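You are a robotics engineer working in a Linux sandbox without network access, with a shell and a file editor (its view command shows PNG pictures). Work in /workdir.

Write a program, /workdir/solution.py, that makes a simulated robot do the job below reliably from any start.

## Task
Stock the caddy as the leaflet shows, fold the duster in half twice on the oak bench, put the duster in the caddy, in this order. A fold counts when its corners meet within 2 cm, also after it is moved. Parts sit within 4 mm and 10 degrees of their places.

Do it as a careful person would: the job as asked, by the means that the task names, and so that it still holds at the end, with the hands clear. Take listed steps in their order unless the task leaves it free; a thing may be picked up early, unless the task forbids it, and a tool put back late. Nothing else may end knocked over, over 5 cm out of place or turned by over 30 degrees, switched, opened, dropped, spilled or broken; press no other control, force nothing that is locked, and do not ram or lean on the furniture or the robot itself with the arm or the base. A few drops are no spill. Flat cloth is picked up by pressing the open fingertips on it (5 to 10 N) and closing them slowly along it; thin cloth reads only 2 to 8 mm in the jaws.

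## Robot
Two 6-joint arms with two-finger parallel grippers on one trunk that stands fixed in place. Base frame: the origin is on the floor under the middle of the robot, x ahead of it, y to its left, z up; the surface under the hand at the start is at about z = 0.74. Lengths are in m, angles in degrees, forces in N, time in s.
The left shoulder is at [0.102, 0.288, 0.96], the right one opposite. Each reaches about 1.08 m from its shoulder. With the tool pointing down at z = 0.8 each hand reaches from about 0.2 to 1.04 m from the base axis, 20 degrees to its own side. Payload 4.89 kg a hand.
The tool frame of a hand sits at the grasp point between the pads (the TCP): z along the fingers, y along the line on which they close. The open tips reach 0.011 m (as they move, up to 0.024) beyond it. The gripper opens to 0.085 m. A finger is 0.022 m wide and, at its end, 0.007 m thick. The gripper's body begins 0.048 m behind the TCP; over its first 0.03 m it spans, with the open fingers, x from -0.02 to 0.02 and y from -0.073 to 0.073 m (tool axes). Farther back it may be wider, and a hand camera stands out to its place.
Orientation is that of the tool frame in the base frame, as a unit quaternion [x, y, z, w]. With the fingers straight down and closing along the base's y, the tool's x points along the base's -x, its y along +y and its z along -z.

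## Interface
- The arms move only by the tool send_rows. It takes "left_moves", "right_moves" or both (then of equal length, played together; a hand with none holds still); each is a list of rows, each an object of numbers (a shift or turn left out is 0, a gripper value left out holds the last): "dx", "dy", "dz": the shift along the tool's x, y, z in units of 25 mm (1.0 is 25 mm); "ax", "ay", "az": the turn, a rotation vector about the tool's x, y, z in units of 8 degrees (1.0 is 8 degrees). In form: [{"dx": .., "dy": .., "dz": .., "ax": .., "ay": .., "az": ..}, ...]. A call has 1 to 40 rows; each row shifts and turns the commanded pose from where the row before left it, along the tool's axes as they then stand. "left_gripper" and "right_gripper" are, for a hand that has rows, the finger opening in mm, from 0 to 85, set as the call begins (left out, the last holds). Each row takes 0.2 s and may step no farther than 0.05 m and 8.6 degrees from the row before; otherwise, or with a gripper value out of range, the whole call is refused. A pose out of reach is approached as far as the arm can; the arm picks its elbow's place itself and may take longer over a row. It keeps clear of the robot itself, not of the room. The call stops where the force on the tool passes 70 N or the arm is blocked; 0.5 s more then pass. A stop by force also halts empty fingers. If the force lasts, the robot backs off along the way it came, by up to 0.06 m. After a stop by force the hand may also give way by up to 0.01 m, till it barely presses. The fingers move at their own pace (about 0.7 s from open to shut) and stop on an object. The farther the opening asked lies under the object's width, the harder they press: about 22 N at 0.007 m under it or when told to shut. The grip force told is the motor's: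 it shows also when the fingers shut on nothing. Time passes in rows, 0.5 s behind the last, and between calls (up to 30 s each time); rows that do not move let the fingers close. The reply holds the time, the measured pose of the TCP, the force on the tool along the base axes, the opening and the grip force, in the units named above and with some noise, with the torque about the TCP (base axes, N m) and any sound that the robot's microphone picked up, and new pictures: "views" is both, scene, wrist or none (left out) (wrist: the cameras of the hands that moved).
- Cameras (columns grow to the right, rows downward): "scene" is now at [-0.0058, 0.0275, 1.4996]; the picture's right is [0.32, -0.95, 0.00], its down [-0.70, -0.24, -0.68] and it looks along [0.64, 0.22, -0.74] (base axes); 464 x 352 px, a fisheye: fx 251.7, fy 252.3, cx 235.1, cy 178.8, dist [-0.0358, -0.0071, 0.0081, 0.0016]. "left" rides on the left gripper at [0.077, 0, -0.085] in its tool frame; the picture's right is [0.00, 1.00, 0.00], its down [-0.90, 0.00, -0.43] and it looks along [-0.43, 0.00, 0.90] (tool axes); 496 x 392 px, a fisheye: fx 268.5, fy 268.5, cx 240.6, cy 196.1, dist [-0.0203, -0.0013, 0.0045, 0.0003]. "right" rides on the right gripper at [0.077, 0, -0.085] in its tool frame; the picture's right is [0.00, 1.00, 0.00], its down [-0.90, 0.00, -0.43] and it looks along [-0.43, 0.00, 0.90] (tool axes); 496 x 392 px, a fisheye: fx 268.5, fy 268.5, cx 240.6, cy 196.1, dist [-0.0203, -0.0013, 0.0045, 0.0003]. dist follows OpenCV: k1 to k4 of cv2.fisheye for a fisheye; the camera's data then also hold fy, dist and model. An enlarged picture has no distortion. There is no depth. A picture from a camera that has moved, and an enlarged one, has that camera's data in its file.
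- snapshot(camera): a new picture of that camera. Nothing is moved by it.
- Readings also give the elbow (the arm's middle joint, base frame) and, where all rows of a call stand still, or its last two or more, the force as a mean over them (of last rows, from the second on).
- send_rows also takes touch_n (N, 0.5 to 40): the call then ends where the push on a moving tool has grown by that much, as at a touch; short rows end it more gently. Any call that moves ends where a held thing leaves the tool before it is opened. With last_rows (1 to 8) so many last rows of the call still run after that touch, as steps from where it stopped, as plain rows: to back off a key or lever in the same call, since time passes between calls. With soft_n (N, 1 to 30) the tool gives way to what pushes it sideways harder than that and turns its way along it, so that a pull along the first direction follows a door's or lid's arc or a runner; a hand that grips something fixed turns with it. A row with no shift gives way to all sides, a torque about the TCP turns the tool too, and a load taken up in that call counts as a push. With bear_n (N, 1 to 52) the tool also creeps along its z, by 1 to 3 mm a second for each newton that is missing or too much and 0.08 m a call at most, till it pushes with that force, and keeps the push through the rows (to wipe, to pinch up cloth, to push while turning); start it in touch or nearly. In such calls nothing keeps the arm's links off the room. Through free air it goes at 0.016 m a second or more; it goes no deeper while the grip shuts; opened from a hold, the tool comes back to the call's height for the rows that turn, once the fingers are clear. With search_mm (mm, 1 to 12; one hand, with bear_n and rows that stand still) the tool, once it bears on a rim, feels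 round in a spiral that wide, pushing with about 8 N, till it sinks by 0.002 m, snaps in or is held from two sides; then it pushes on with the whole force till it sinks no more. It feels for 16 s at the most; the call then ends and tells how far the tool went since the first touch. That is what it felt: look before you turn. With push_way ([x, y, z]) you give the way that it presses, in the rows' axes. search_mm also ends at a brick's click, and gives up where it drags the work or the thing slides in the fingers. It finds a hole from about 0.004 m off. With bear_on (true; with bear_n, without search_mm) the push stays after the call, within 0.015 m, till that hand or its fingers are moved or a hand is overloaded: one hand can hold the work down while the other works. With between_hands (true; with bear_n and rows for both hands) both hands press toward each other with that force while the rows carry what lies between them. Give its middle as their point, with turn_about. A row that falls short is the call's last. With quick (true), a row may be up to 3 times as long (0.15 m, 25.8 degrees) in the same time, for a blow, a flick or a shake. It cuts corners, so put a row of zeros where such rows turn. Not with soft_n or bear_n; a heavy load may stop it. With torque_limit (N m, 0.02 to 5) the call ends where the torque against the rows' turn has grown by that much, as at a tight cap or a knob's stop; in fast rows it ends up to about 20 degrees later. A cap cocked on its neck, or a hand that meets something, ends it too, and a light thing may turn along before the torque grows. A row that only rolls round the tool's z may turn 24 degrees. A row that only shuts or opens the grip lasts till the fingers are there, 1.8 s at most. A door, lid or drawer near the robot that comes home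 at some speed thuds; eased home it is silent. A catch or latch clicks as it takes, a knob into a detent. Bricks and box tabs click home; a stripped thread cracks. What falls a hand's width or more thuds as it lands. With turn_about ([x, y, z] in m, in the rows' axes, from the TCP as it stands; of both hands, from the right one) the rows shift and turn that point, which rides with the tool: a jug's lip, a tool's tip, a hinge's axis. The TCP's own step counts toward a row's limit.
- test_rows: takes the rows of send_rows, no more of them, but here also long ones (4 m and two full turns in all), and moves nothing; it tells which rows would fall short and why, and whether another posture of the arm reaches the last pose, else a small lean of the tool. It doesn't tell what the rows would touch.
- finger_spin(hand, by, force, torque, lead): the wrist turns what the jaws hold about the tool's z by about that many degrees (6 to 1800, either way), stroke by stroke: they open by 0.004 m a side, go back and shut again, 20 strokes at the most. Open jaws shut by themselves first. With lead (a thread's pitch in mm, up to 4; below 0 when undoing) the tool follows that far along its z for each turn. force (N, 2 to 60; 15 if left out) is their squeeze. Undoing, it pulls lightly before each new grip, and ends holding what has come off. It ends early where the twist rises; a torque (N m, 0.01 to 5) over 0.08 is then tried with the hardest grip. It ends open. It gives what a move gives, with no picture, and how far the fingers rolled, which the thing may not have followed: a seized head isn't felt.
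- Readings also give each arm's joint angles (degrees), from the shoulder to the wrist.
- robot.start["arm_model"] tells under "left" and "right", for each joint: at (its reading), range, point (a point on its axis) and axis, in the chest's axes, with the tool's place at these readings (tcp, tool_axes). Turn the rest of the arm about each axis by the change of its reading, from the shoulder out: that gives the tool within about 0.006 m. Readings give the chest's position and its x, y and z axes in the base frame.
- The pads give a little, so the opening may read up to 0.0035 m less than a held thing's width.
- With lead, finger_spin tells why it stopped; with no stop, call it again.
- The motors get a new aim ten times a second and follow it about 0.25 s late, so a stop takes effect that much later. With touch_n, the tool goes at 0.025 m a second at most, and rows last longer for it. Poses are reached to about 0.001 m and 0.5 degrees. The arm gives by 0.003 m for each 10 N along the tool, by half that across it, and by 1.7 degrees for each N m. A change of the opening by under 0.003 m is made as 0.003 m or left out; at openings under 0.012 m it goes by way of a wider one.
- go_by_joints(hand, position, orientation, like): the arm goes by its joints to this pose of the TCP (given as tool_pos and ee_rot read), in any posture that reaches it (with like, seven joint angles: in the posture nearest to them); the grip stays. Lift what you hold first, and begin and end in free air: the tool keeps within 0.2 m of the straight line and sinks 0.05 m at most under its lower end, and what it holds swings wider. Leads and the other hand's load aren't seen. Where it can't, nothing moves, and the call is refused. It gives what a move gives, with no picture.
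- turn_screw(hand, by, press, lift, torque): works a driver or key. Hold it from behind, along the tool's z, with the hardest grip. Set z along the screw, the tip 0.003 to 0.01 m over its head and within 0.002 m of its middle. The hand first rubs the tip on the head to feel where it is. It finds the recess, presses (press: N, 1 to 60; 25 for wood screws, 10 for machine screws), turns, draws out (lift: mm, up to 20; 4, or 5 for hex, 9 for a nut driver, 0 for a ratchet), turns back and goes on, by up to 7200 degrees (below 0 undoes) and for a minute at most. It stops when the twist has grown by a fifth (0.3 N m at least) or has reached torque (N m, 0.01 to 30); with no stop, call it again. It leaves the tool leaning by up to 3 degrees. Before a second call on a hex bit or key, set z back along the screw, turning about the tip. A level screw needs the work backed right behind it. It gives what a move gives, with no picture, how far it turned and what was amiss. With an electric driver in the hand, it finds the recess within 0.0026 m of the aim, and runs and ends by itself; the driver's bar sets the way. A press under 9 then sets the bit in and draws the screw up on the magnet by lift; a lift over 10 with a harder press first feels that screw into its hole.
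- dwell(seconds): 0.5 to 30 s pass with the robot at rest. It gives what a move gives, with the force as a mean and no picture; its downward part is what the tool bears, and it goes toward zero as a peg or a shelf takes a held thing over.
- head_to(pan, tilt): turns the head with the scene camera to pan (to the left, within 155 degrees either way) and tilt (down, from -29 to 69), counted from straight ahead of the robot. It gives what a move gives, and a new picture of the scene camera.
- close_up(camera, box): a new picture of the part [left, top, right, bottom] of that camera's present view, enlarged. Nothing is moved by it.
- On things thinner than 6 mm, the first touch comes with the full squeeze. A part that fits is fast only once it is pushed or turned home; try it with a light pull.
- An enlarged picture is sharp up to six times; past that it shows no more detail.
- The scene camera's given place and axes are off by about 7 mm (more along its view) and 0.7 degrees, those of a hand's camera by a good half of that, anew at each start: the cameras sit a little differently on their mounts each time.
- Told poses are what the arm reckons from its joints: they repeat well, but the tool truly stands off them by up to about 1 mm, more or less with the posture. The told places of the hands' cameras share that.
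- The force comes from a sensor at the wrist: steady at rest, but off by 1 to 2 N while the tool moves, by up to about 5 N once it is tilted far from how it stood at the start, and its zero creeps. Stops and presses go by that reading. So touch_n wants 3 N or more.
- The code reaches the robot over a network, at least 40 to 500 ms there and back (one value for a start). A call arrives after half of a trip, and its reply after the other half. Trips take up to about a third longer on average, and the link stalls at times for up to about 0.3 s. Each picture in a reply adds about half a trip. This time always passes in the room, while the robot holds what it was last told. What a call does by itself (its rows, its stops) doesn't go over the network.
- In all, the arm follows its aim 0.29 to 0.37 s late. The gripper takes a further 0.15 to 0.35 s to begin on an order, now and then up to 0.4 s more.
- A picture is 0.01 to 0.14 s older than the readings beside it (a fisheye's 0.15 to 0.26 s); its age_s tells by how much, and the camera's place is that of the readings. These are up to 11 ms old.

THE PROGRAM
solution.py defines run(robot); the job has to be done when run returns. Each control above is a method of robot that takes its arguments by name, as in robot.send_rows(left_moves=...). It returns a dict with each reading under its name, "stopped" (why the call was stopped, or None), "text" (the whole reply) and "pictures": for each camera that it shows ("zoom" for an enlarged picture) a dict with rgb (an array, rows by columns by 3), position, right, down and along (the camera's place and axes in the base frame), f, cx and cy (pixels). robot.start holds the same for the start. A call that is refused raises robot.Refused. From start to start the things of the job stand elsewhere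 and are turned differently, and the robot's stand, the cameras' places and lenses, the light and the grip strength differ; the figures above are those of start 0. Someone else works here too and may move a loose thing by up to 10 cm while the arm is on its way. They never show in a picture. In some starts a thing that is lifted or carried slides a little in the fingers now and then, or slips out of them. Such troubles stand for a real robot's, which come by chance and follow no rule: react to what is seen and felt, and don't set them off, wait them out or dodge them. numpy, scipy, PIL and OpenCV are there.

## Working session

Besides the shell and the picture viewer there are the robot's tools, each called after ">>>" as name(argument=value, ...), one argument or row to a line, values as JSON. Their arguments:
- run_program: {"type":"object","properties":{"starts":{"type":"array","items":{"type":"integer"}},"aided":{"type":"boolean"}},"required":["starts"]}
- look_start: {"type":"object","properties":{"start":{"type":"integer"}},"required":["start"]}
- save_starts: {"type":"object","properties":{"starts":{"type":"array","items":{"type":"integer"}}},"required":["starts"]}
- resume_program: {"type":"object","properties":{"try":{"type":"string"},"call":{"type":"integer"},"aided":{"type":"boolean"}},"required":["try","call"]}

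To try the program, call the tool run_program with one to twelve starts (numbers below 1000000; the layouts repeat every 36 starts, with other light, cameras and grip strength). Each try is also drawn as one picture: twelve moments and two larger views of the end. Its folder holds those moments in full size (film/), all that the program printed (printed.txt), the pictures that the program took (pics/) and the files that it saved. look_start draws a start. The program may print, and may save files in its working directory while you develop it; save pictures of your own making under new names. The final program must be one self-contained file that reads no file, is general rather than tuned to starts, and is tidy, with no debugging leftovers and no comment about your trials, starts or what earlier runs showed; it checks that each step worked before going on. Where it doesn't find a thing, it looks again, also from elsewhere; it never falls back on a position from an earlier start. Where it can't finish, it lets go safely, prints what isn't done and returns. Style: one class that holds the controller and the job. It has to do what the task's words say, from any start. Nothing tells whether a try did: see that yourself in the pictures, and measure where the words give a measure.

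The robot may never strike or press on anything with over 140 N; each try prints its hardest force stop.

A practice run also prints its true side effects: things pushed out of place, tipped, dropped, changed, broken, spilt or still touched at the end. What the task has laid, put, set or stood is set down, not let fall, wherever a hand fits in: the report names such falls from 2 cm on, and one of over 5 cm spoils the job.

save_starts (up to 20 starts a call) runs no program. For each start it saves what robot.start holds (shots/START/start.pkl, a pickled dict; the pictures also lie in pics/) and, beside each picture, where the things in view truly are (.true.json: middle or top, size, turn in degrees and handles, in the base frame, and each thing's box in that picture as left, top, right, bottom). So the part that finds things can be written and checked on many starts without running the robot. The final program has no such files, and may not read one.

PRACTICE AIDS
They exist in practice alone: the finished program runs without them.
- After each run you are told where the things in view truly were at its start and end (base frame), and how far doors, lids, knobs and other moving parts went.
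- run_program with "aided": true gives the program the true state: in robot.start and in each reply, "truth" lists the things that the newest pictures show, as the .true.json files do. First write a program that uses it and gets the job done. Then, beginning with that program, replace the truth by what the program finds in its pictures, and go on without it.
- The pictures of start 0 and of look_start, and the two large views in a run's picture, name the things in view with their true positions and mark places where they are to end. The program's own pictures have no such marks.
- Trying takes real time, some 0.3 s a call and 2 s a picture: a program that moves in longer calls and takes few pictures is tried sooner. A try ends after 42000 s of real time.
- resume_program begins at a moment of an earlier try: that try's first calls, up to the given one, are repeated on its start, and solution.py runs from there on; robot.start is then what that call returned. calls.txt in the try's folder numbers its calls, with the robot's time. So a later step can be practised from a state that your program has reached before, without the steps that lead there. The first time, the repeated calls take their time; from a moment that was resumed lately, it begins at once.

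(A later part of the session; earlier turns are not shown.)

```bash
cd /workdir && cat src/d_2stock.py
```

```text
    # ---------------------------------------------------------------- stocking the caddy

    def weigh(self, view, parts):
        """Give a view its colour evidence, less what the holes and the other parts account for."""
        view.evidence = colour_evidence(view, view.scale)
        for hole, radius in zip(placed(self.caddy, HOLES), HOLE_RADII):
            rim = project(view, [at(hole + direction(a) * (radius + 0.005), HOLE_Z) for a in range(0, 360, 30)])
            cv2.fillConvexPoly(view.evidence[COLOURS.index("dark")], np.int32(rim), -0.3)
        for other in PARTS:
            if other not in parts and other.name in self.seen:
                rows, columns, _ = drawing(view, other, self.seen[other.name].foot, self.seen[other.name].axis)
                view.evidence[:, rows, columns] = np.minimum(view.evidence[:, rows, columns], -0.3)
        return view

    def scan(self, hand, centre, half, parts, slants=SLANTS[0], least=0.1):
        """Look at a patch of the bench from two sides and note where it shows any of the parts."""
        target, distance = at(centre, BENCH_Z + 0.035), max(0.42, 2.3 * half)
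        views = [self.weigh(self.look(hand, target, (half, half, 0.02), distance, slant), parts) for slant in slants]
        found = []
        for part in parts:
            fit = locate_part(views, part)
            if fit is None or fit.quality.min() < least or fit.quality.mean() < least + 0.2:
                continue
            on_bench = -0.02 < fit.middle[0] - self.edge < 0.5 and -0.01 < fit.middle[2] - BENCH_Z < 0.1
            if on_bench and fit.total > (least + 0.4) * 60000 * part.width:
                self.seen[part.name] = fit
                found.append(part.name)
        return found

    def close_in(self, part, looks):
        """Look closely where the part is thought to be, from that many pairs of sides; gives how it lies."""
        centre = self.seen.pop(part.name).middle[:2]
        for slants in SLANTS[:looks]:
            for _ in range(3):
                if not self.scan(self.hands_for(centre, 0.72)[0], centre, 0.08, [part], slants):
                    break
                if np.linalg.norm(self.seen[part.name].middle[:2] - centre) < 0.025:
                    return self.seen[part.name]
                centre = self.seen.pop(part.name).middle[:2]
        return None

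    def find_part(self, part):
        """Look where the part was last, then over one stretch of the bench after another, and then more keenly."""
        stretches = self.work[:2] + np.array([(0.02, 0.28), (0.02, 0), (0.02, -0.3), (0.2, 0.3), (0.2, -0.3)])
        if part.name in self.seen:
            stretches = sorted(stretches, key=lambda centre: np.linalg.norm(centre - self.seen[part.name].middle[:2]))
            if self.close_in(part, 1):
                return self.seen[part.name]
        for keen, stretch in product(range(3), stretches):
            centre = stretch - [(0, 0), (0.08, 0.06), (0, -0.1)][keen]
            parts = [part] if keen else [other for other in PARTS if other.name not in self.seen]
            found = self.scan(self.nearer_hand(centre), centre, 0.22, parts, SLANTS[keen // 2], 0.1 - 0.15 * keen)
            if part.name in found and self.close_in(part, 2 + keen):
                return self.seen[part.name]
        raise Trouble(f"the {part.name} is not to be seen")

    def hands_for(self, place, reach=0.86):
        near = [hand for hand in ("right", "left") if np.linalg.norm(place[:2] - BASE_AXIS[hand]) < reach]
        return near or [self.nearer_hand(place)]

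    def things(self, part):
        """Balls that fill the caddy's walls, the duster and all the parts but this one."""
        corners = rectangle(self.caddy, CADDY - 0.008)
        tops = [point for i in range(4) for point in np.linspace(corners[i - 1], corners[i], 25)]
        tops += list(placed(self.caddy, [[x, y] for x in (0.076, 0.102) for y in np.linspace(-0.1, 0.1, 17)]))
        things = [[*point, CADDY_Z - 0.006, 0.004] for point in tops]
        for other in PARTS:
            if other is not part and other.name in self.seen:
                things += balls(other, self.seen[other.name].foot, self.seen[other.name].axis)
        if self.heap is not None:
            things += [[*(point + (self.heap.mean(0) - point) * inward), BENCH_Z + z, 0.018]
                       for point in self.heap[::12] for inward, z in ((0.2, 0.008), (0.5, 0.036), (0.8, 0.046))]
        return np.array(things)

    def clearance(self, goal, part):
        """How far a hand at the goal, opened for the part, stays from the other things."""
        hand, things = np.array(hand_balls(part, 0.008)), self.things(part)
        centres = goal[:3] + rotation(goal).apply(hand[:, :3])
        return (np.linalg.norm(centres[:, None] - things[:, :3], axis=-1) - hand[:, 3:] - things[:, 3]).min()

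    @staticmethod
    def held_at(hold, foot, tilt, yaw):
        """The hand's pose that puts a held part's foot there, its top tilted toward the yaw's direction."""
        goal = pose(foot, yaw, (tilt - hold.angle) * direction(yaw))
        goal[:3] -= rotation(goal).apply(hold.foot)
        return goal

    @staticmethod
    def backed(goal, distance):
        return np.r_[goal[:3] - distance * rotation(goal).apply(UP), goal[3:]]

    def roomiest(self, hold, part, foot):
        """The hand's poses for an upright part, best first."""
        middle = self.easy_yaw(hold.hand, foot, 0, 1)
        goals = [self.held_at(hold, foot, 0, middle + turn) for turn in range(-105, 106, 15)]
        return sorted(goals, key=lambda goal: abs(goal[3] - middle) / 30000 - min(self.clearance(goal, part), 0.025))

    def grips(self, part, fit):
        """Ways to take hold of a part, as (hold, pose), best first."""
        hands = self.hands_for(fit.middle)
        if fit.axis[2] > 0.95:
            for hand in hands:
                hold = make_hold(hand, 0.05, 0.0, 0.0)
                yield from ((hold, goal) for goal in self.roomiest(hold, part, fit.foot)[:2])
            return
        tilt, pointing, height = fit.tilt, heading(fit.axis), part.width / 2
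        lift = fit.middle[2] - BENCH_Z - height
        foot = fit.foot - UP * lift * (lift < 0.005)
        for pitch in ([tilt - 40] if 40 < tilt < 97 else []) + [0.0]:
            lean = np.radians(pitch)
            depth = max(0.006, TIP - (height - 0.002 - 0.011 * np.sin(lean)) / np.cos(lean))
            for hand in hands:
                options = []
                for way in (1,) if pitch else (1, -1):
                    hold = make_hold(hand, MIDDLE, depth, way * tilt - pitch)
                    yaw = self.easy_yaw(hand, fit.foot, pointing + 90 - 90 * way, 360)
                    options.append((hold, self.held_at(hold, foot, way * tilt, yaw)))
                options.sort(key=lambda option: abs(option[1][3]) / 30000 - min(self.clearance(option[1], part), 0.02))
                for hold, goal in options:
                    reach = max(goal[0], self.backed(goal, 0.25)[0]) - self.edge
                    if not pitch or (self.clearance(goal, part) > 0.004 and reach < 0.27):
                        yield hold, goal

    def in_reach(self, hand, goal):
        """Whether the hand gets to a pose and can back away from it."""
        back = self.backed(goal, 0.1)
        return self.reachable([{hand: q} for q in self.route(hand, goal) + [back, pose(at(back, 0.93), back[3])]])

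    def holds(self, hand, part):
        return -0.009 < self.opening(hand) - part.width < 0.005

    def pick(self, part, fit, check):
        """Take the part where it was seen, if it is still there; gives how it is held."""
        for hold, goal in self.grips(part, fit):
            hand = hold.hand
            self.park(OTHER[hand])
            if self.in_reach(hand, goal):
                break
        else:
            raise Trouble(f"the {part.name} is out of reach")
        roomy = max((direction(goal[3] + turn) for turn in (90, -90)), key=lambda way: np.linalg.norm(
            self.things(part)[:, :3] - fit.middle - at(way * 0.012, 0), axis=1).min())
        shifts = [roomy * reach for reach in np.linspace(0, 0.018, 7) * (abs(hold.angle) > 45)]
        aside = max(shifts, key=lambda xy: min(self.clearance(shifted(goal, xy), part), 0) - np.linalg.norm(xy) / 5)
        goal = shifted(goal, aside)
        if not self.move(hand, *self.route(hand, self.backed(goal, 0.07)), grip=part.width * 1000 + 18, rest=1):
            return None
        if check:
            view = self.weigh(self.enlarge(hand, fit.middle, (0.06, 0.06, 0.03)), [part])
            total, area = agreement(view, part, fit.foot, fit.axis)
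            if total < 0.5 * fit.quality.min() * area:
                return None
        self.move(hand, goal, step=0.003, touch_n=4)
        for _ in range(3):
            if np.linalg.norm(aside) < 0.005 or self.place(hand)[2] < goal[2] + 0.005:
                break
            # One finger has landed on the part, which lies against a wall: roll it clear.
            landed, push = self.pose(hand), float(np.clip(self.state[hand + "_wrist_force"][2], 3, 6))
            self.move(hand, shifted(landed, 0.012 * roomy), step=0.002, bear_n=push, rest=2)
            self.move(hand, shifted(self.pose(hand), dz=0.008), shifted(landed, dz=0.008), step=0.006)
            self.move(hand, goal, step=0.003, touch_n=4)
        short = (goal[:3] - self.place(hand)) @ rotation(goal).apply(UP)
        if short < 0.012:
            self.wait([hand], 4, grip=part.width * 1000 - 12)
            if self.holds(hand, part):
                hold.foot[2] += short
                return hold
        self.release(hand, part)
        return None

    def release(self, hand, part):
        self.wait([hand], 3, grip=part.width * 1000 + 14)
        self.move(hand, self.backed(self.pose(hand), 0.075), step=0.025)

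    def low_way(self, hold, part, goal):
        """Poses that take the held part to a goal close over the bench, round or over what stands in between."""
        load = np.array(hand_balls(part, 0) + balls(part, hold.foot, hold.axis))
        things, ends = self.things(part), np.array([self.pose(hold.hand), goal])
        ends[:, 4] = [q[4:] @ direction(q[3]) for q in ends]
        near = ends.copy()
        near[:, 0] = np.clip(near[:, 0], self.edge + 0.06, self.edge + 0.27)
        ways = []
        across = unit(np.cross(near[1, :3] - near[0, :3], UP)[:2])
        for share, aside in product((0.1, 0.5, 0.9), np.arange(-0.12, 0.13, 0.04)):
            middle = shifted(near[0] + share * (near[1] - near[0]), across * aside)
            middle[0] = np.clip(middle[0], self.edge + 0.06, self.edge + 0.27)
            stops = [ends[0], near[0], middle, near[1], ends[1]]
            way = [pose(q[:3], q[3], q[4] * direction(q[3])) for a, b in zip(stops, stops[1:])
                   for q in np.linspace(a, b, 1 + int(np.ceil(np.max(np.abs(b - a)[:5] / [0.011, 0.011, 1, 8, 8]))))[1:]]
            way = np.array([self.pose(hold.hand), *way])
            way[:, 2] = maximum_filter1d([lowest_z(q, load, things) for q in way], 3)
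            cost = np.sum(way[:, 2] - BENCH_Z - 0.04 + 0.5 * np.maximum(0, self.edge + 0.12 - way[:, 0]))
            ways.append((cost, way))
        way = min(ways, key=lambda entry: entry[0])[1]
        way[:2, 2] = np.maximum(way[:2, 2], ends[0, 2] + 0.008)
        way[-2:, 2] = np.maximum(way[-2:, 2], goal[2])
        way[:, 2] = grey_closing(way[:, 2], 5)
        return [*way, goal]

    def carry(self, hold, part, goal):
        """Bring the held part to a pose, stretch by stretch; tells whether it got there, held as before."""
        way = self.low_way(hold, part, goal)
        for stretch in np.array_split(way, (len(way) + 2) // 3):
            self.move(hold.hand, *stretch, step=0.016, rest=1)
            if not self.keeps(hold, part) or self.has_slid(hold, part):
                return False
        return True

    def has_slid(self, hold, part):
        """Look whether the part has slid or swung in the jaws, and if so note how it sits now."""
        place, turn = self.place(hold.hand), self.turn(hold.hand)
        middle = place + turn.apply(hold.foot + 0.03 * hold.axis)
        view = self.weigh(self.enlarge(hold.hand, middle, np.full(3, 0.04)), [part])
        seats = []
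        for slide, swing in product(np.arange(0, 0.04, 0.004), range(-32, 33, 8)):
            spin = Rotation.from_euler("y", swing, degrees=True)
            foot, axis = spin.apply(hold.foot + turn.inv().apply(-slide * UP)), spin.apply(hold.axis)
            total, area = agreement(view, part, place + turn.apply(foot), turn.apply(axis))
            same = slide < 0.006 and not swing
            if same or place[2] + turn.apply(foot)[2] > BENCH_Z - 0.005:
                seats.append((total, same, dict(foot=foot, axis=axis, angle=hold.angle + swing)))
        best, _, seat = max(seats, key=lambda entry: entry[0])
        steady = max(total for total, same, _ in seats if same)
        area = agreement(view, part, place + turn.apply(hold.foot), turn.apply(hold.axis))[1]
        if best < max(steady + 0.075 * area, 0.25 * area):
            return False
        vars(hold).update(seat)
        return True

    def keeps(self, hold, part):
        """Whether the part is still held; if not, it is to be looked for under the hand."""
        if self.state["stopped"]:
            self.wait([hold.hand], 3)
        if self.holds(hold.hand, part):
            return True
        self.note(part, at(self.place(hold.hand), BENCH_Z), UP)
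        self.release(hold.hand, part)
        return False

    def note(self, part, foot, axis):
        self.seen[part.name] = SimpleNamespace(foot=foot, axis=axis, middle=foot + MIDDLE * axis)

    def relay_place(self, part):
        """A free spot on the bench that both hands reach."""
        things = [thing for thing in (self.heap, self.board, rectangle(self.caddy, CADDY)) if thing is not None]
        others = [fit.middle for name, fit in self.seen.items() if name != part.name]

        def merit(spot):
            room = min([outside(thing, spot) for thing in things] + [np.linalg.norm(spot - o[:2]) - 0.045 for o in others])
            reach = max(np.linalg.norm(spot - axis) for axis in BASE_AXIS.values())
            return min(room, 0.065) + 0.4 * min(spot[0] - self.edge, 0.12) - max(0, reach - 0.8) - 0.01 * abs(spot[1] - self.work[1])

        return max((np.array([self.edge + x, self.work[1] + y]) for x in np.arange(0.06, 0.21, 0.01)
                    for y in np.arange(-0.2, 0.21, 0.01)), key=merit)

    def set_down(self, hold, part, attempt):
        """Stand the held part on the relay spot or, if it is held crosswise, lay it there."""
        hand, spot = hold.hand, at(self.relay_place(part), BENCH_Z)
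        for _ in range(5):
            if abs(hold.angle) < 60:
                foot, axis, goals = spot, UP, self.roomiest(hold, part, spot)
            else:
                pointing, way = (-115, 110, -80)[attempt % 3], np.sign(hold.angle)
                axis = at(direction(pointing), 0)
                foot = spot - MIDDLE * axis + UP * part.width / 2
                yaw = self.easy_yaw(hand, foot, pointing + 90 - 90 * way, 360)
                goals = [self.held_at(hold, foot, way * (part.rest - 1), yaw)]
            goal = next((goal for goal in goals if self.in_reach(hand, goal)), goals[0])
            if self.carry(hold, part, shifted(goal, dz=0.018)):
                break
            if not self.keeps(hold, part):
                return
        self.move(hand, shifted(self.pose(hand), dz=goal[2] - 0.025 - self.place(hand)[2]), step=0.003, touch_n=3)
        self.note(part, foot, axis)
        self.release(hand, part)

    def hole_drift(self, hand, number):
        """How far a hole is from where it is expected; where a finger hides it, the next one tells."""
        for expected, radius in list(zip(placed(self.caddy, HOLES), HOLE_RADII))[number:number + 2]:
            hole = fit_hole(self.enlarge(hand, at(expected, HOLE_Z), (0.04, 0.04, 0)), expected, radius)
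            if hole is not None:
                return hole - expected
        return None

    def insert(self, hold, part):
        """Bring the held part up to its hole, look at that, and feel it in; tells whether the hand is rid of it."""
        hand, expected = hold.hand, placed(self.caddy, HOLES[part.hole])
        seats = self.roomiest(hold, part, at(expected, CADDY_Z - HOLE_DEPTH))
        seat = next(seat for seat in seats if 50 < abs(seat[3] - self.caddy[2]) < 100)
        if not self.carry(hold, part, shifted(seat, -0.07 * direction(self.caddy[2]), HOLE_DEPTH + 0.018)):
            return not self.keeps(hold, part)
        drift = self.hole_drift(hand, part.hole)
        if drift is None or np.linalg.norm(drift) > 0.006:
            return False
        seat = shifted(seat, drift)
        if not self.carry(hold, part, shifted(seat, dz=HOLE_DEPTH + 0.016)):
            return not self.keeps(hold, part)
        for search in ({}, {}, {"search_mm": 4}):
            if not self.keeps(hold, part):
                return True
            if search:
                self.wait([hand], 3, bear_n=10, **search)
            else:
                self.move(hand, shifted(seat, dz=-0.004), step=0.003, touch_n=10)
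            sunk = self.place(hand)[2] < seat[2] + 0.007 or "it sank" in (self.state["stopped"] or "")
            if sunk:
                self.note(part, at(expected + drift, CADDY_Z - HOLE_DEPTH), UP)
                self.release(hand, part)
                return True
        self.move(hand, shifted(self.pose(hand), dz=0.02), step=0.01)
        return not self.keeps(hold, part)

    def missing_parts(self):
        """Look at the caddy; gives the parts that do not stand in their holes."""
        view = self.find_caddy()
        view.evidence = colour_evidence(view, view.scale)
        missing = []
        for part in PARTS:
            hole = placed(self.caddy, HOLES[part.hole])
            visible = SimpleNamespace(**dict(vars(part), heights=np.maximum(part.heights, HOLE_DEPTH)))
            feet = [at(hole + [x, y], CADDY_Z - HOLE_DEPTH) for x in (-0.003, 0, 0.003) for y in (-0.003, 0, 0.003)]
            total, area = max((agreement(view, visible, foot, UP) for foot in feet), key=lambda sums: sums[0])
            if total > part.seated * area:
                self.note(part, feet[4], UP)
            else:
                missing.append(part)
        return missing

    def stock_part(self, part):
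        """Pass the part on, from wherever it is, until the right hand has tried it in its hole."""
        last = None
        for attempt in range(10):
            fit = self.find_part(part)
            moved = last is None or np.linalg.norm(fit.foot - last.foot) > 0.004
            last, hold = fit, self.pick(part, fit, moved)
            if hold is None:
                self.missing_parts()
                continue
            ready = hold.hand == "right" and hold.angle == 0
            if ready and self.insert(hold, part):
                return
            self.set_down(hold, part, attempt)
            if ready:
                return
        raise Trouble(f"the {part.name} could not be brought to its hole")

    def stock(self, missing):
        for _ in range(17):
            if not missing:
                return
            self.stock_part(missing[0])
            missing = self.missing_parts()
        raise Trouble("the parts would not stay in their holes")
```

```bash
cd /workdir && cat src/e_cloth.py
```

```text
    # ---------------------------------------------------------------- handling the duster

    def survey(self, offset=(0.03, 0), half=(0.23, 0.28), distance=0.48, lift=0.001, hand=None):
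        """The duster's outline and area, seen from above a point that is counted from the work place."""
        target = self.work + [*offset, lift]
        view = self.look(hand or self.nearer_hand(target), target, (*half, 0), distance)
        picture, grid = plan_view(view, target, half, target[2])
        return largest_outline(is_duster(picture), grid)

    def find_duster(self):
        """The duster's outline and area, at the work place or else anywhere on the bench."""
        for offset in ((0.03, 0), (0.03, -0.28), (0.03, 0.28), (0.15, -0.3), (0.15, 0.3)):
            outline, area = self.survey(offset)
            if area > 0.004:
                return outline, area
        raise Trouble("the duster is not to be seen")

    def measure(self, middle, size, lift=0.003, margin=0.045):
        """The four edges of the folded duster, which is expected there and of that size along x and y."""
        half = np.array(size) / 2 + margin
        outline, area = self.survey(middle - self.work[:2], half, 0.3 + 0.38 * max(size), lift, "right")
        if area < 0.015:
            raise Mishap("the duster does not lie where it was laid")
        return fit_quad(outline)

    def room_to_pinch(self, spot, yaw):
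        fingers = [spot + direction(yaw + 90) * reach for reach in (-0.03, 0, 0.03)]
        if np.abs(seen_from(self.caddy, fingers) - WELL + [0.01, 0]).max() < 0.072:
            return True
        things = [thing for thing in (self.board, rectangle(self.caddy, CADDY)) if thing is not None]
        clear = all(outside(thing, finger) > 0.018 for thing in things for finger in fingers)
        return clear and all(-0.01 < finger[0] - self.edge < 0.33 for finger in fingers)

    def approach(self, grips, height):
        """Legs that bring the hands down over grips, {hand: (spot, yaw)} with or without a lean after the yaw."""
        legs = [{hand: self.raised(hand) for hand in grips}]
        if len(grips) == 2:
            apart = (grips["left"][0] - grips["right"][0]) * 0.15
            apart[1] = max(apart[1] + 0.04, 0.15 - 3 * apart[1])
            legs.append({hand: pose(at(spot + SIDE[hand] * apart, TRAVEL_Z + 0.04), *attitude)
                         for hand, (spot, *attitude) in grips.items()})
        return legs + [{hand: pose(at(spot, z), *attitude) for hand, (spot, *attitude) in grips.items()}
                       for z in (TRAVEL_Z, height)]

    def holding(self, hands=HANDS):
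        return [hand for hand in hands if EMPTY < self.opening(hand) < 0.02]

    def bear_down(self, hands, force):
        """Sink from just above the cloth until the hands press with that force; gives what the sensors read for it."""
        def pushes():
            return np.array([self.state[hand + "_wrist_force"][2] for hand in hands])

        reading = float(force + np.clip(pushes().mean(), -1.5, 3))
        for _ in range(10):
            self.wait(hands, 5, bear_n=reading)
            if pushes().min() > reading - 0.3 * force:
                break
        return reading

    def pinch(self, grips, opening=50, force=7):
        """Press the open fingertips on the cloth under them and close them along it; gives the hands that hold."""
        touch = BENCH_Z + TIP - retreat(opening)
        if not self.follow(self.approach(grips, touch + 0.011)[-1:], grip=opening, rest=2):
            return []
        force = self.bear_down(grips, force)
        if max(self.place(hand)[2] for hand in grips) > touch + 0.021:
            return []
        for width in np.linspace(opening, 0, 3 if opening <= 50 else 5)[1:]:
            self.wait(grips, 3, grip=width, bear_n=force)
        self.follow([{hand: shifted(self.pose(hand), dz=0.012) for hand in grips}], rest=1)
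        return self.holding(grips)

    def hover(self, grips):
        return self.follow(self.approach(grips, BENCH_Z + TIP + 0.012), grip=50)

    def grab(self, grips, inward, peeler=None):
        """Pinch, and try again farther in where a hand got nothing; the peeler is to get the top layer alone."""
        def deeper(hands, bite):
            return {hand: (grips[hand][0] + inward[hand] * bite, grips[hand][1]) for hand in hands}

        held = []
        if self.hover(grips):
            for bite, opening in ((0, 50), (0.008, 65), (0.016, 65)):
                empty = [hand for hand in grips if hand not in (*held, peeler)]
                held += self.pinch(deeper(empty, bite), opening) if empty else []
            if peeler:
                for bite in (0.016, 0.028, 0.008, 0.04, 0.022):
                    if self.pinch(deeper([peeler], bite), 30, 5) and self.opening(peeler) < ONE_LAYER:
                        break
                held += self.holding([peeler])
        loose = [hand for hand in grips if hand not in held]
        if loose:
            self.let_go(loose, np.zeros(2), 50)
        return held

    def tow(self, legs, **options):
        """Move hands that hold the duster, and make sure that they still do."""
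        if not self.follow(legs, **options) or len(self.holding(legs[-1])) < len(legs[-1]):
            raise Mishap("the duster slipped or could not be carried")

    def let_go(self, hands, away, opening=28):
        """Open, draw the fingers off the cloth and make sure that none of it came along."""
        for _ in range(3):
            self.wait(hands, grip=opening)
            low = {hand: self.pose(hand) for hand in hands}
            self.follow([{hand: shifted(q, away * reach, rise) for hand, q in low.items()}
                         for reach, rise in ((0.012, 0.006), (0.015, 0.04), (0.015, 0.1))], step=0.03)
            self.wait(hands, 3, grip=0)
            hands = self.holding(hands)
            if not hands:
                return
            self.follow([{hand: shifted(low[hand], dz=0.02) for hand in hands}])
            opening = 70

    def abreast(self, x, z, span, yaws, y=0.0, slew=0.0, lean=(0, 0)):
        """The hands of yaws side by side, about a point that is counted from the work place."""
        half = at(direction(90 + slew) * span / 2, 0)
        return {hand: pose(self.work + [x, y, z] + SIDE[hand] * half, yaw + slew, lean) for hand, yaw in yaws.items()}

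    def lifting(self, poses, x, height):
        """Legs that lift two grips and swing them side by side; also their span and their yaws there."""
        line = (poses["left"] - poses["right"])[:2]
        middle = (poses["left"] + poses["right"])[:2] / 2 - self.work[:2]
        span, slew = np.linalg.norm(line), wrap(heading(line) - 90)
        yaws = {hand: poses[hand][3] - slew for hand in HANDS}
        legs = [self.abreast(middle[0] * (1 - t) + x * t, z, span, yaws, middle[1] * (1 - t), slew * (1 - t))
                for t, z in ((0, 0.12), (1 / 3, 0.2), (2 / 3, max(0.2, height - 0.06)), (1, height))]
        return legs, span, yaws

    def pair_grips(self, left, right):
        """Grips at two spots, with the jaws closing across the line between them."""
        line = heading(right - left)
        swing = wrap(-90 - line) / 2
        return {hand: (spot, self.easy_yaw(hand, spot, line + swing) - swing)
                for hand, spot in zip(HANDS, (left, right))}

    def trail_out(self, hand):
        """Let the duster hang from one hand and lay it out long across the bench."""
        self.park(OTHER[hand])
        yaw, side = self.pose(hand)[3], SIDE[hand]
        way = [(-0.07, 0.17, 0.47), (-0.07, 0.17, 0.41), (-0.06, 0.1, 0.36), (-0.03, -0.03, 0.2), (0, -0.155, 0.034)]
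        self.move(hand, self.raised(hand, TRAVEL_Z + 0.03),
                  *[pose(self.work + [x, y * side, z], yaw) for x, y, z in way])
        self.let_go([hand], np.array([0, -side]))

    def draw_over_edge(self, span, yaws, low, end, lean=0):
        """Lower the hanging cloth in front of the bench and draw it over the edge, which smooths it."""
        high = self.place("right")[2] - BENCH_Z
        self.tow([self.abreast(-0.205, z, span, yaws) for z in (high, low)], step=0.03)
        way = [(-0.15, 0.055 + (low - 0.09) / 2, 0), (-0.09, 0.045, lean / 2), (end, 0.031, lean)]
        self.tow([self.abreast(x, z, span, yaws, lean=(ahead, 0)) for x, z, ahead in way], step=0.022)

    def hang_and_lay(self):
        """Let the duster hang from both hands, pull its upper edge taut and lay it down."""
        legs, span, yaws = self.lifting({hand: self.pose(hand) for hand in HANDS}, -0.135, 0.37)
        self.tow(legs, rest=1)
        if span < 0.32 and not self.follow([self.abreast(-0.135, 0.37, 0.33, yaws)], step=0.004, touch_n=3.5):
            span = np.linalg.norm(self.place("left") - self.place("right")) - 0.008
        else:
            span = max(span, 0.33)
        self.tow([self.abreast(-0.135, 0.37, span, yaws)], step=0.01)
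        self.draw_over_edge(span, yaws, 0.14, 0.125)
        self.let_go(HANDS, np.array([1, 0]))

    def ranked_pairs(self, outline, area, tried):
        """Pairs of tips to hang the duster by, the most promising first; tried lists the last hangings."""
        tips, ranked = outline_tips(outline), []
        for i, one in enumerate(tips):
            for other in tips[:i]:
                line, middle = one.place - other.place, (one.place + other.place) / 2
                length = np.linalg.norm(line)
                if not 0.22 < length < 0.42:
                    continue
                off = np.abs((outline - one.place) @ [-line[1], line[0]]) / length
                bulge = min(off[other.index:one.index].max(), np.r_[off[:other.index], off[one.index:]].max())
                score = one.merit + other.merit
                if area < 0.042 and not tried:
                    score = score / 2 + length / 0.03
                else:
                    score -= max(0, (0.305 if area > 0.07 else 0.28) - length) / 0.015
                    score -= max(0, length - 0.335) / 0.02 + min(bulge, 0.04) / 0.04 + 6 * middle[0]
                    score -= 4 * sum(abs(area - then) < 0.004 and np.linalg.norm(middle - there) < 0.04
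                                     for then, there in tried)
                ranked.append((score, one, other))
        return [pair for _, *pair in sorted(ranked, key=lambda entry: -entry[0])]

    def take_two(self, outline, area, tried):
        """Pinch the best pair of tips that the hands can get at; None if there is none."""
        for pair in self.ranked_pairs(outline, area, tried)[:8]:
            pair.sort(key=lambda tip: -tip.place[1])
            for left, right in (pair, pair[::-1]):
                if left.place[1] - right.place[1] < -0.06:
                    continue
                for bite in (0.027, 0.04):
                    grips = self.pair_grips(*(tip.place + tip.inward * bite for tip in (left, right)))
                    if all(self.room_to_pinch(*grip) for grip in grips.values()):
                        legs = self.approach(grips, BENCH_Z + TIP)
                        if self.reachable(legs + self.lifting(legs[-1], -0.135, 0.37)[0]):
                            blunter = "left" if left.bend > right.bend else "right"
                            peeler = blunter if tried and area < 0.06 else None
                            tried.append((area, (left.place + right.place) / 2))
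                            return self.grab(grips, {"left": left.inward, "right": right.inward}, peeler)
                        break
        return None

    def take_one(self, outline, boldness):
        """Pinch the sharpest tip that a hand can get at."""
        tips = outline_tips(outline)
        tips.sort(key=lambda tip: tip.bend / 40 - np.linalg.norm(tip.place - outline.mean(0)) / 0.03
                  + tip.place[0] / 0.06 + boldness * self.dice.normal())
        first = self.nearer_hand(self.work)
        for bite in (0.027, 0.05):
            for tip in tips:
                spot = tip.place + tip.inward * bite
                for hand in (first, OTHER[first]):
                    grips = {hand: (spot, self.easy_yaw(hand, spot, heading(tip.inward)))}
                    if self.room_to_pinch(*grips[hand]):
                        self.park(OTHER[hand])
                        if self.reachable(self.approach(grips, BENCH_Z + TIP)):
                            return self.grab(grips, {hand: tip.inward})
        return []

    def spread_out(self):
        """Hang the duster up and lay it down until it lies open; gives its edges."""
        tried = None
        for attempt in range(30):
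            outline, area = self.find_duster()
            if area > 0.07:
                sheet = fit_quad(outline)
                near, right, far, left = DUSTER - sheet.edges
                whole = near < 0.008 and far < 0.017 and max(left, right) < 0.052 and abs(left - right) < 0.025
                if whole and sheet.stray < 0.013 and sheet.gaps.max() < 0.0135:
                    return sheet
            stuck = tried is None or sum((then > 0.07) == (area > 0.07) for then, _ in tried) > 4
            held = None if stuck else self.take_two(outline, area, tried)
            if held is None:
                held = self.take_one(outline, min(attempt / 8, 1))
            try:
                if len(held) == 2:
                    self.hang_and_lay()
                elif held:
                    self.trail_out(held[0])
                    tried = []
            except Mishap:
                self.lay_down_duster()
                tried = []
        raise Trouble("the duster would not lie open")

    def lane(self):
        """The y at which both hands reach under the folded duster most easily, and it lies clear of the caddy."""
        return max(min(0, self.work[1] + 0.03), rectangle(self.caddy, CADDY)[:, 1].max() + 0.125)

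    def first_fold(self, sheet):
        """Pinch the middles of the side hems, let the halves hang together and draw them over the bench's edge."""
        near_left, near_right, far_right, far_left = sheet.corners
        left = near_left + unit(far_left - near_left) * (DUSTER / 2 + 0.002)
        right = near_right + unit(far_right - near_right) * (DUSTER / 2 + 0.002)
        inset, yaw = unit(right - left) * 0.02, heading(left - right)
        grips = {"left": (left + inset, yaw), "right": (right - inset, yaw)}
        if not self.hover(grips) or len(self.pinch(grips)) < 2:
            raise Mishap("the hems were not caught")
        held = {hand: self.pose(hand) for hand in HANDS}
        span, yaws = np.linalg.norm(self.place("left") - self.place("right")), dict.fromkeys(HANDS, 90)
        self.tow([{hand: shifted(q, dz=0.16) for hand, q in held.items()}], step=0.02, rest=2)
        self.draw_over_edge(span, yaws, 0.09, 0.045, 20)
        self.let_go(HANDS, np.array([1, 0]), 20)
        strip = self.measure(self.work[:2] - [0.024, 0], (DUSTER / 2, DUSTER))
        misfit = np.abs(strip.edges - [DUSTER, DUSTER / 2] * 2).max()
        if misfit > 0.0085 or strip.stray > 0.0095 or strip.gaps.max() > 0.0105:
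            raise Mishap("the first fold is not neat")
        self.press({hand: (corner + [0.012, -0.012 * SIDE[hand]], 0) for hand, corner in zip(HANDS, strip.corners)})
        return strip

    def press(self, spots, floor=BENCH_Z):
        """Press the cloth flat with the shut fingertips, at {hand: (spot, yaw)}."""
        if self.follow(self.approach(spots, floor + TIP + 0.018), grip=0, rest=2):
            self.bear_down(spots, 8)
        self.follow([{hand: shifted(self.pose(hand), dz=0.04) for hand in spots}])

    def slide(self, middle, axis, goal):
        """Press on the middle of the folded duster, turn its axis toward the robot and slide it to the goal."""
        turn = wrap(180 - heading(axis), -45)
        yaw = self.easy_yaw("right", middle, heading(axis) + 90 + turn / 2) - turn / 2
        self.park("left")
        if not self.follow(self.approach({"right": (middle, yaw)}, BENCH_Z + TIP - retreat(85) + 0.014), grip=85, rest=2):
            raise Mishap("the hand did not get onto the duster")
        force = self.bear_down(["right"], 5)
        self.move("right", pose(at(goal, self.place("right")[2]), yaw + turn), step=0.008, swing=5, bear_n=force, rest=1)
        self.move("right", shifted(self.pose("right"), dz=0.06), step=0.02)
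        return turn

    def turn_round(self, piece, axis):
        """Turn the folded duster where it lies, until the end that the axis points to faces the robot."""
        for _ in range(4):
            middle = piece.corners.mean(0)
            goal = np.array([self.work[0], middle[1]])
            turn = self.slide(middle, axis, goal)
            piece = self.measure(goal, np.full(2, piece.edges.max()))
            ends = ((piece.corners + np.roll(piece.corners, -1, 0)) / 2 - piece.corners.mean(0))[piece.edges < 0.22]
            axis = max(ends, key=lambda end: unit(end) @ direction(180 - turn / 5), default=-axis)
            if abs(wrap(heading(axis) - 180)) < 5:
                return piece
        raise Mishap("the duster would not turn")

    def jut_out(self, piece):
        """Slide the near end over the bench's front; gives the frame and the overhang of its left corner.

        An overhang droops and looks shorter than it is, so it is reckoned from the far end.
        """
        def end(sign):
            return np.array([corner_of(piece.outline, [sign, side]) for side in (1, -1)])

        lengths = np.linalg.norm(end(1) - end(-1), axis=1)
        for attempt in range(5):
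            axis = unit(piece.corners[:2].mean(0) - piece.corners[2:].mean(0))
            jut = self.edge - (end(1)[:, 0] + axis[0] * lengths)
            if attempt and abs(jut.max() - OVERHANG) < 0.003 and abs(axis[1]) < 0.035:
                self.span = np.ptp(end(-1)[:, 1]) - 2 * GRIP_INSET
                return np.array([self.edge, end(-1)[:, 1].mean(), 0]), jut[0]
            middle = end(1).mean(0) + axis * lengths.mean() / 2
            square = np.max(end(1) @ axis + lengths) - middle @ axis
            goal = np.array([self.edge - OVERHANG + square, self.lane()])
            self.slide(middle, axis, goal)
            piece = self.measure(goal, (lengths.mean(), DUSTER / 2))
        raise Mishap("the duster does not jut over the bench's edge as it should")

    def clasp(self, frame, x, z, pitch, spread=0.0):
        """Poses with the fingertips side by side, x ahead in a frame and z up, and the wrists pitched ahead."""
        poses = {}
        for hand, side in SIDE.items():
            turn = Rotation.from_euler("ZYX", [frame[2], pitch, -SPLAY * side], degrees=True) * rotation(pose(UP, -90))
            tips = at(placed(frame, [x, side * (self.span / 2 + spread)]), BENCH_Z + z)
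            poses[hand] = pose(tips - turn.apply(UP) * TIP, *attitude(turn, -90))
        return poses

    def lead(self, frame, *way, step=0.012):
        """Lead the clasped end through stops (x, z, pitch) in a frame."""
        self.tow([self.clasp(frame, *stop) for stop in way], step=step, rest=2)

    def take_overhang(self, piece, layers):
        """Take all layers of the near end by their faces; gives the frame of the grips and their depth."""
        frame, jut = self.jut_out(piece)

        def under(x, z, opening=85):
            """Poses with the tips of the lower fingers there."""
            jaw = opening / 2000 * direction(-PITCH) + retreat(opening) * direction(-PITCH - 90)
            return self.clasp(frame, x + jaw[0], z + jaw[1], PITCH)

        self.park(*HANDS)
        way = [self.clasp(frame, 0, 0.2, 0, 0.12), self.clasp(frame, -0.01, 0.1, PITCH / 2),
               under(-0.04, -0.005), under(-0.022, -0.033)]
        if not (self.follow(way, grip=85) and self.follow([under(-0.003, -0.033)], step=0.006, touch_n=6)):
            raise Mishap("the hands did not get under the duster")
        self.follow([under(-0.003, 0.001), under(-0.001, 0.005)], step=0.006)
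        for opening in (68, 51, 34, 17, 0):
            self.follow([under(-0.001, 0.007, opening)], step=0.005, grip=opening, rest=1)
        thinnest, thickest = CLASPED[layers]
        if not all(thinnest < self.opening(hand) < thickest for hand in HANDS):
            raise Mishap("the end of the duster was not caught cleanly")
        self.span += 0.004      # pulls the edge straight as it is lifted
        return frame, jut + 0.003

    def far_corner(self, near):
        """The far left corner of the strip, near a place, seen by the left hand while it holds the other end."""
        target = at(near, BENCH_Z + 0.003)
        picture, grid = plan_view(self.enlarge("left", target, (0.06, 0.05, 0)), target, (0.06, 0.05), target[2])
        outline, area = largest_outline(is_duster(picture), grid)
        if area < 0.0009:
            raise Mishap("the far end of the duster is not where it should be")
        return corner_of(outline, [1, 1])

    def second_fold(self, strip):
        """Lift the near end of the strip, which draws the far end nearer, and lay the one on the other."""
        frame, bite = self.take_overhang(self.turn_round(strip, strip.corners[1] - strip.corners[0]), 2)
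        self.lead(frame, (-0.005, 0.05, PITCH), (0, 0.1, PITCH / 2), (0.035, 0.145, 0), step=0.015)
        half = self.span / 2 + GRIP_INSET
        corner = frame[:2] + [0.19, half]
        for way in ((-0.09, 0.115, 5), (-0.052, 0.075, 12)), ((-0.014, 0.038, 18), (0, 0.027, 20)):
            corner = self.far_corner(corner)
            self.lead([*corner - [bite + 0.002, half - 0.002], 0], *way)
        self.let_go(HANDS, np.array([1, 0]), 18)
        packet = self.measure(corner - DUSTER / 4, PACKET)
        if np.abs(packet.edges - DUSTER / 2).max() > 0.011 or packet.stray > 0.0085:
            raise Mishap("the second fold is not neat")
        self.park("right")
        self.press({"left": (packet.corners[3] - 0.012, 0)})
        return packet

    def stow(self, packet):
        """Hang the packet by the end with the four corners, stand it at the well's far wall and lay it back."""
        self.find_caddy()
        packet = self.turn_round(packet, packet.corners[3] - packet.corners[0])
        frame, bite = self.take_overhang(packet, 4)
        length = packet.edges[1::2].mean() - bite + 0.005
        self.lead(frame, (0, 0.05, PITCH), (0.025, 0.12, PITCH / 2), (0.06, 0.19, -10), step=0.015)
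        pitch = next((pitch for pitch in (-10, -16, -22, -28)
                      if self.reachable([self.clasp(self.caddy, x, length + 0.04, pitch) for x in (0, 0.075)])), -34)
        self.lead(self.caddy, (0, 0.19, pitch), step=0.02)
        self.lead(self.caddy, (0.035, length + 0.04, pitch), (0.035, length + 0.014, pitch), (0.07, length + 0.014, pitch))
        way = ((0.07, length + 0.005, -10), (0.04, length - 0.005, -14), (0.008, length - 0.028, -18),
               (-0.022, length - 0.062, -22), (-0.05, 0.052, -25), (-0.067, 0.042, -25))
        self.lead(self.caddy, *[(x, z, min(lean, pitch)) for x, z, lean in way])
        self.let_go(HANDS, np.array([-0.6, 0]), 20)
        self.find_caddy()
        packet = self.measure(placed(self.caddy, WELL), PACKET, 0.01, 0.035)
        inside = np.abs(seen_from(self.caddy, packet.outline) - WELL).max() < WELL_SIDE / 2 - 0.001
        if not inside or packet.edges.min() < 0.135 or packet.stray > 0.011:
            raise Mishap("the duster does not lie neatly in the caddy")
        spot = np.maximum(seen_from(self.caddy, packet.corners[1]) + 0.012, WELL - WELL_SIDE / 2 + 0.02)
        self.press({"right": (placed(self.caddy, spot), self.caddy[2])}, WELL_Z)
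```

```bash
cd /workdir && cat src/f_job.py src/y_dbg.py src/z4.py dev/mk2.sh
```

```text
    # ---------------------------------------------------------------- the job

    def lay_down_duster(self):
        """Put the duster back on the bench from wherever the hands have it, and clear the hands."""
        self.wait(HANDS, 3)
        keeper = next(iter(self.holding()), None)
        for hand in HANDS:
            if hand != keeper:
                self.wait([hand], 3, grip=max(30, self.opening(hand) * 1000 - 1))
                self.move(hand, shifted(self.pose(hand), (-0.015, 0.03 * SIDE[hand]), 0.04), step=0.02)
                self.park(hand)
        if keeper:
            self.trail_out(keeper)

    def fold_and_stow(self):
        """Fold the duster and put it away; begin anew whenever a check shows that a step went wrong."""
        for _ in range(10):
            self.find_caddy()
            self.map_bench()
            try:
                return self.stow(self.second_fold(self.first_fold(self.spread_out())))
            except Mishap as mishap:
                print(f"Folding anew: {mishap}.")
                self.lay_down_duster()
        raise Trouble("the duster could not be folded and put away")

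    def clear_hands(self):
        """Set down whatever is still held, and take both hands out of the way."""
        for hand in HANDS:
            if self.opening(hand) > EMPTY and self.state[hand + "_gripper_force"] > 5:
                now = self.pose(hand)
                self.move(hand, shifted(now, dz=BENCH_Z + TIP + 0.005 - now[2]), step=0.01, touch_n=4)
                self.wait([hand], 4, grip=min(85, self.opening(hand) * 1000 + 20))
                self.move(hand, self.backed(self.pose(hand), 0.075), step=0.025)
        self.park(*HANDS)

    def do(self):
        undone = ["stocking the caddy", "folding the duster and putting it in the caddy"]
        try:
            self.take_bearings()
            self.stock(PARTS)
            undone = undone[1:]
            self.fold_and_stow()
            undone = ["putting back a part that has left its hole"]
            self.stock(self.missing_parts())
            print("Done: the caddy is stocked, and the duster lies in it, folded twice.")
        except Exception as trouble:
            print(f"Not done: {'; '.join(undone)} ({trouble}).")
        try:
            self.clear_hands()
        except (Trouble, self.robot.Refused) as trouble:
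            print(f"The hands are not clear ({trouble}).")


def run(robot):
    Job(robot).do()

import pickle, time, builtins, traceback
from PIL import Image
np.set_printoptions(precision=4,suppress=True,linewidth=200)
_log=open('log.txt','w')
def print(*a,**k): builtins.print(*a,file=_log,flush=True)
TN={'brush':'stubby brush'}
def mm(v): return np.round(np.array(v)*1000,1).tolist()
_locate=locate_part
def locate_part(views,part):
    s=Dbg.me; t0=time.time(); f=_locate(views,part); t=s.P.get(TN.get(part.name,part.name)); o=f'  LOC {part.name} '
    if f is not None:
        c=f.foot+f.axis*part.heights[-1]/2; o+=f'c {mm(c)} tilt {np.degrees(np.arccos(f.axis[2])):.0f} hd {heading(f.axis):.0f} q {np.round(f.quality,2)} tot {f.total:.0f}'
        if t: o+=f" ERR {mm(c-t['centre'])} truetilt {t['tilt']}"
    print(o,f'{time.time()-t0:.1f}s'); return f
class Dbg(Job):
    n=0; k=0; truth=None; tag='it'; t0=time.time(); P={}; nv=0
    def __init__(s,robot):
        Job.__init__(s,robot); Dbg.me=s; s.take(robot.start)
    def take(s,r):
        if r.get('truth') is not None:
            s.truth=r['truth']
            for t in s.truth:
                if 'top' in t: continue
                old=s.P.get(t['name'])
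                if old and 'centre' in t and np.linalg.norm(np.subtract(old['centre'],t['centre']))>0.003: print('   truth:',t['name'],t['centre'],'tilt',t.get('tilt'),'yaw',t.get('yaw'),'c',s.n)
                s.P[t['name']]=t
    def debug(s,*a):
        if a[0]=='INHAND':
            _,hold,seat,best,steady,area=a; h=hold.hand; t=s.P.get(TN.get(s.cur.name,s.cur.name)); o=''
            if t: o='truemid-exp '+str(mm(s.turn(h).inv().apply(np.array(t['centre'])-s.place(h))-hold.foot-hold.axis*s.cur.heights[-1]/2))+f" tilt {t['tilt']}"
            print('INHAND',s.cur.name[:5],'ang',round(hold.angle),'d',mm(seat['foot']-hold.foot),round(seat['angle']-hold.angle),f'best {best/area:.2f} gain {(best-steady)/area:.2f}',o,'w',s.nv)
        elif a[0]=='FAR':
            C=s.corners(); print('FAR',mm(a[1]),None if C is None else mm((C-s.work)[np.argsort(C[:,2])[:2]]))
        elif a[0]=='FINAL': s.measure(placed(s.caddy, WELL), PACKET, 0.01, 0.035)
        elif a[0]=='BEAR':
            if a[3]>3 or min(a[2])<4 or max(a[2])>14 or abs(a[1]).max()>3: print(*a)
        elif a[0]=='SLID': pass
        elif a[0]=='SHEET': s.quad('SHEET',a[1])
        elif a[0]=='JAWS':
            for h in HANDS[:1]:
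                v=s.call('close_up',camera=h,box=[160,160,320,290])['pictures']['zoom']; s.k+=1; Image.fromarray(v['rgb']).save(f's{s.k:02d}_{a[0]}{h}.png')
            print(a[0],np.round(1000*(s.corners()-s.place('right'))).astype(int).tolist(),'open',mm([s.opening(h) for h in HANDS]))
        elif a[0] in('HANG','LAID'):
            v=s.call('close_up',camera='right',box=[60,40,430,390])['pictures']['zoom']; s.k+=1; Image.fromarray(v['rgb']).save(f's{s.k:02d}_{a[0]}.png'); C=s.corners(); D=np.linalg.norm(C[:,None]-C,axis=-1)*1000
            print(a[0],np.round(1000*(C-s.place('right'))).astype(int).tolist(),'D',np.round([D[0,1],D[1,2],D[2,3],D[3,0],D[0,2],D[1,3]]).astype(int).tolist(),'c',s.n)
        else: print(*a)
    cap=2500; wide=50; low=True
    def quad(s,tag,q):
        C=s.corners(); o=f"{tag} edges {mm(q.edges)} stray {mm(q.stray)} gaps {mm(q.gaps)} rel {mm(q.corners-s.work[:2])}"
        if C is not None:
            D=np.linalg.norm(C[:,None]-C,axis=-1)*1000
            o+=f"\n     TRUE {mm(C-s.work)} d01,12,23,30,02,13 {np.round([D[0,1],D[1,2],D[2,3],D[3,0],D[0,2],D[1,3]]).astype(int).tolist()}"
        print(o,s.stamp())
    def survey(s,*a,**k):
        r=Job.survey(s,*a,**k); t=s.P.get('duster'); print('SURVEY area %.4f'%r[1],t and t.get('open'),s.stamp()); return r
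    def measure(s,*a):
        q=Job.measure(s,*a); s.quad('MEASURE '+traceback.extract_stack()[-2].name,q); return q
    def pinch(s,grips,*a,**k):
        r=Job.pinch(s,grips,*a,**k); C=s.corners()
        print('PINCH',{h:(mm(sp-s.work[:2]),round(y),round(s.opening(h)*1000,1),None if C is None else round(1000*np.hypot(*(C[:,:2]-sp).T).min())) for h,(sp,y,*_) in grips.items()},r,s.stamp()); return r
    def has_slid(s,hold,part):
        s.cur=part; s.hold0=SimpleNamespace(**vars(hold)); return Job.has_slid(s,hold,part)
    def call(s,control,**a):
        if s.state['time_s']>s.cap: raise KeyError('time cap')
        r=Job.call(s,control,**a); s.n+=1; s.take(r)
        if r.get('stopped') and 'as much as was asked' not in r['stopped']: print('STOP c',s.n,r['stopped'][:160])
        if control=='test_rows' and 'every row' not in r['text']: print('TEST',r['text'][:130].replace('\n',' '))
        if 'search_mm' in a: print('SEARCH',r['text'][-260:].replace('\n',' '),list(r)[-6:])
        if 'sound' in r and r['sound']: print('SOUND c',s.n,r['sound'])
        return r
    def corners(s):
        t=s.P.get('duster'); return None if t is None else np.array(t['own_corners'])
    def follow(s,legs,**k):
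        ok=Job.follow(s,legs,**k)
        if not ok and not k.get('bear_n') and not (k.get('touch_n') and s.state['stopped']): print('SHORT c',s.n,{h:mm(s.place(h)-q[:3]) for h,q in legs[-1].items()},[l[:230] for l in s.state['text'].split('\n') if 'short' in l or 'reach' in l or ' arm' in l][:2])
        return ok
    def enlarge(s,hand,target,half):
        s.v=v=Job.enlarge(s,hand,target,half); s.nv+=1
        d=dict(vars(v),rgb=cv2.imencode('.png',v.rgb)[1])
        pickle.dump(dict(view=d,truth=dict(s.P),fresh=[t['name'] for t in s.truth or []],by=[f.name for f in traceback.extract_stack()[-5:-1]],hand=hand,target=target,half=half,call=s.n,hold=getattr(s,'hold0',None),part=getattr(s,'cur',PARTS[0]).hole,caddy=s.caddy,work=s.work,board=s.board,edge=s.edge,mount=s.mount,pose=s.pose(hand)),open(f'w{s.nv:03d}.pkl','wb'))
        return v
    def stamp(s): return f"t {s.state['time_s']:.0f} real {time.time()-s.t0:.0f} c {s.n} w {s.nv}"
    def tr(s,name,key='centre'): return s.P.get(name,{}).get(key)
    def calibrate(s,hand):
        r=Job.calibrate(s,hand); m=s.mount[hand]; print('CAL',hand,r,mm(m[:3]),np.round(np.degrees(m[3:]),2),'caddy',s.caddy,s.tr('caddy'),s.stamp()); return r
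    def find_caddy(s,*a,**k):
        r=Job.find_caddy(s,*a,**k); print('CADDY',s.caddy,s.tr('caddy'),s.stamp()); return r
    def map_bench(s):
        Job.map_bench(s); print('MAP edge-caddy',round(s.edge-s.caddy[0],4),'work',s.work,'board',None if s.board is None else s.board.mean(0),s.tr('cleaning job board'),s.stamp())
    def scan(s,hand,centre,half,*a):
        print('SCAN',hand,centre,half,s.stamp()); return Job.scan(s,hand,centre,half,*a)
    def pick(s,part,fit,check):
        r=Job.pick(s,part,fit,check); print('PICK',part.name,r and (r.hand,round(r.angle),s.opening(r.hand),s.pose(r.hand).round(3)),s.stamp()); return r
    def release(s,hand,part):
        print('RELEASE',hand,s.pose(hand).round(4),s.state[hand+'_wrist_force'],s.opening(hand),s.stamp()); Job.release(s,hand,part)
    def insert(s,hold,part):
        r=Job.insert(s,hold,part); print('INSERT',part.name,r,s.stamp()); return r
def run(robot):
    s=Dbg(robot); s.cap=2800
    try: s.do(); print('END',s.stamp())
    except Exception: print(traceback.format_exc()[-600:])
#!/bin/bash
cd /workdir/src; cat a_head.py $(ls b_*.py 2>/dev/null) c_motion.py $(ls d_*.py 2>/dev/null) e_cloth.py $(ls f_*.py 2>/dev/null) "$@" > ../solution.py; python3 -m py_compile ../solution.py
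```

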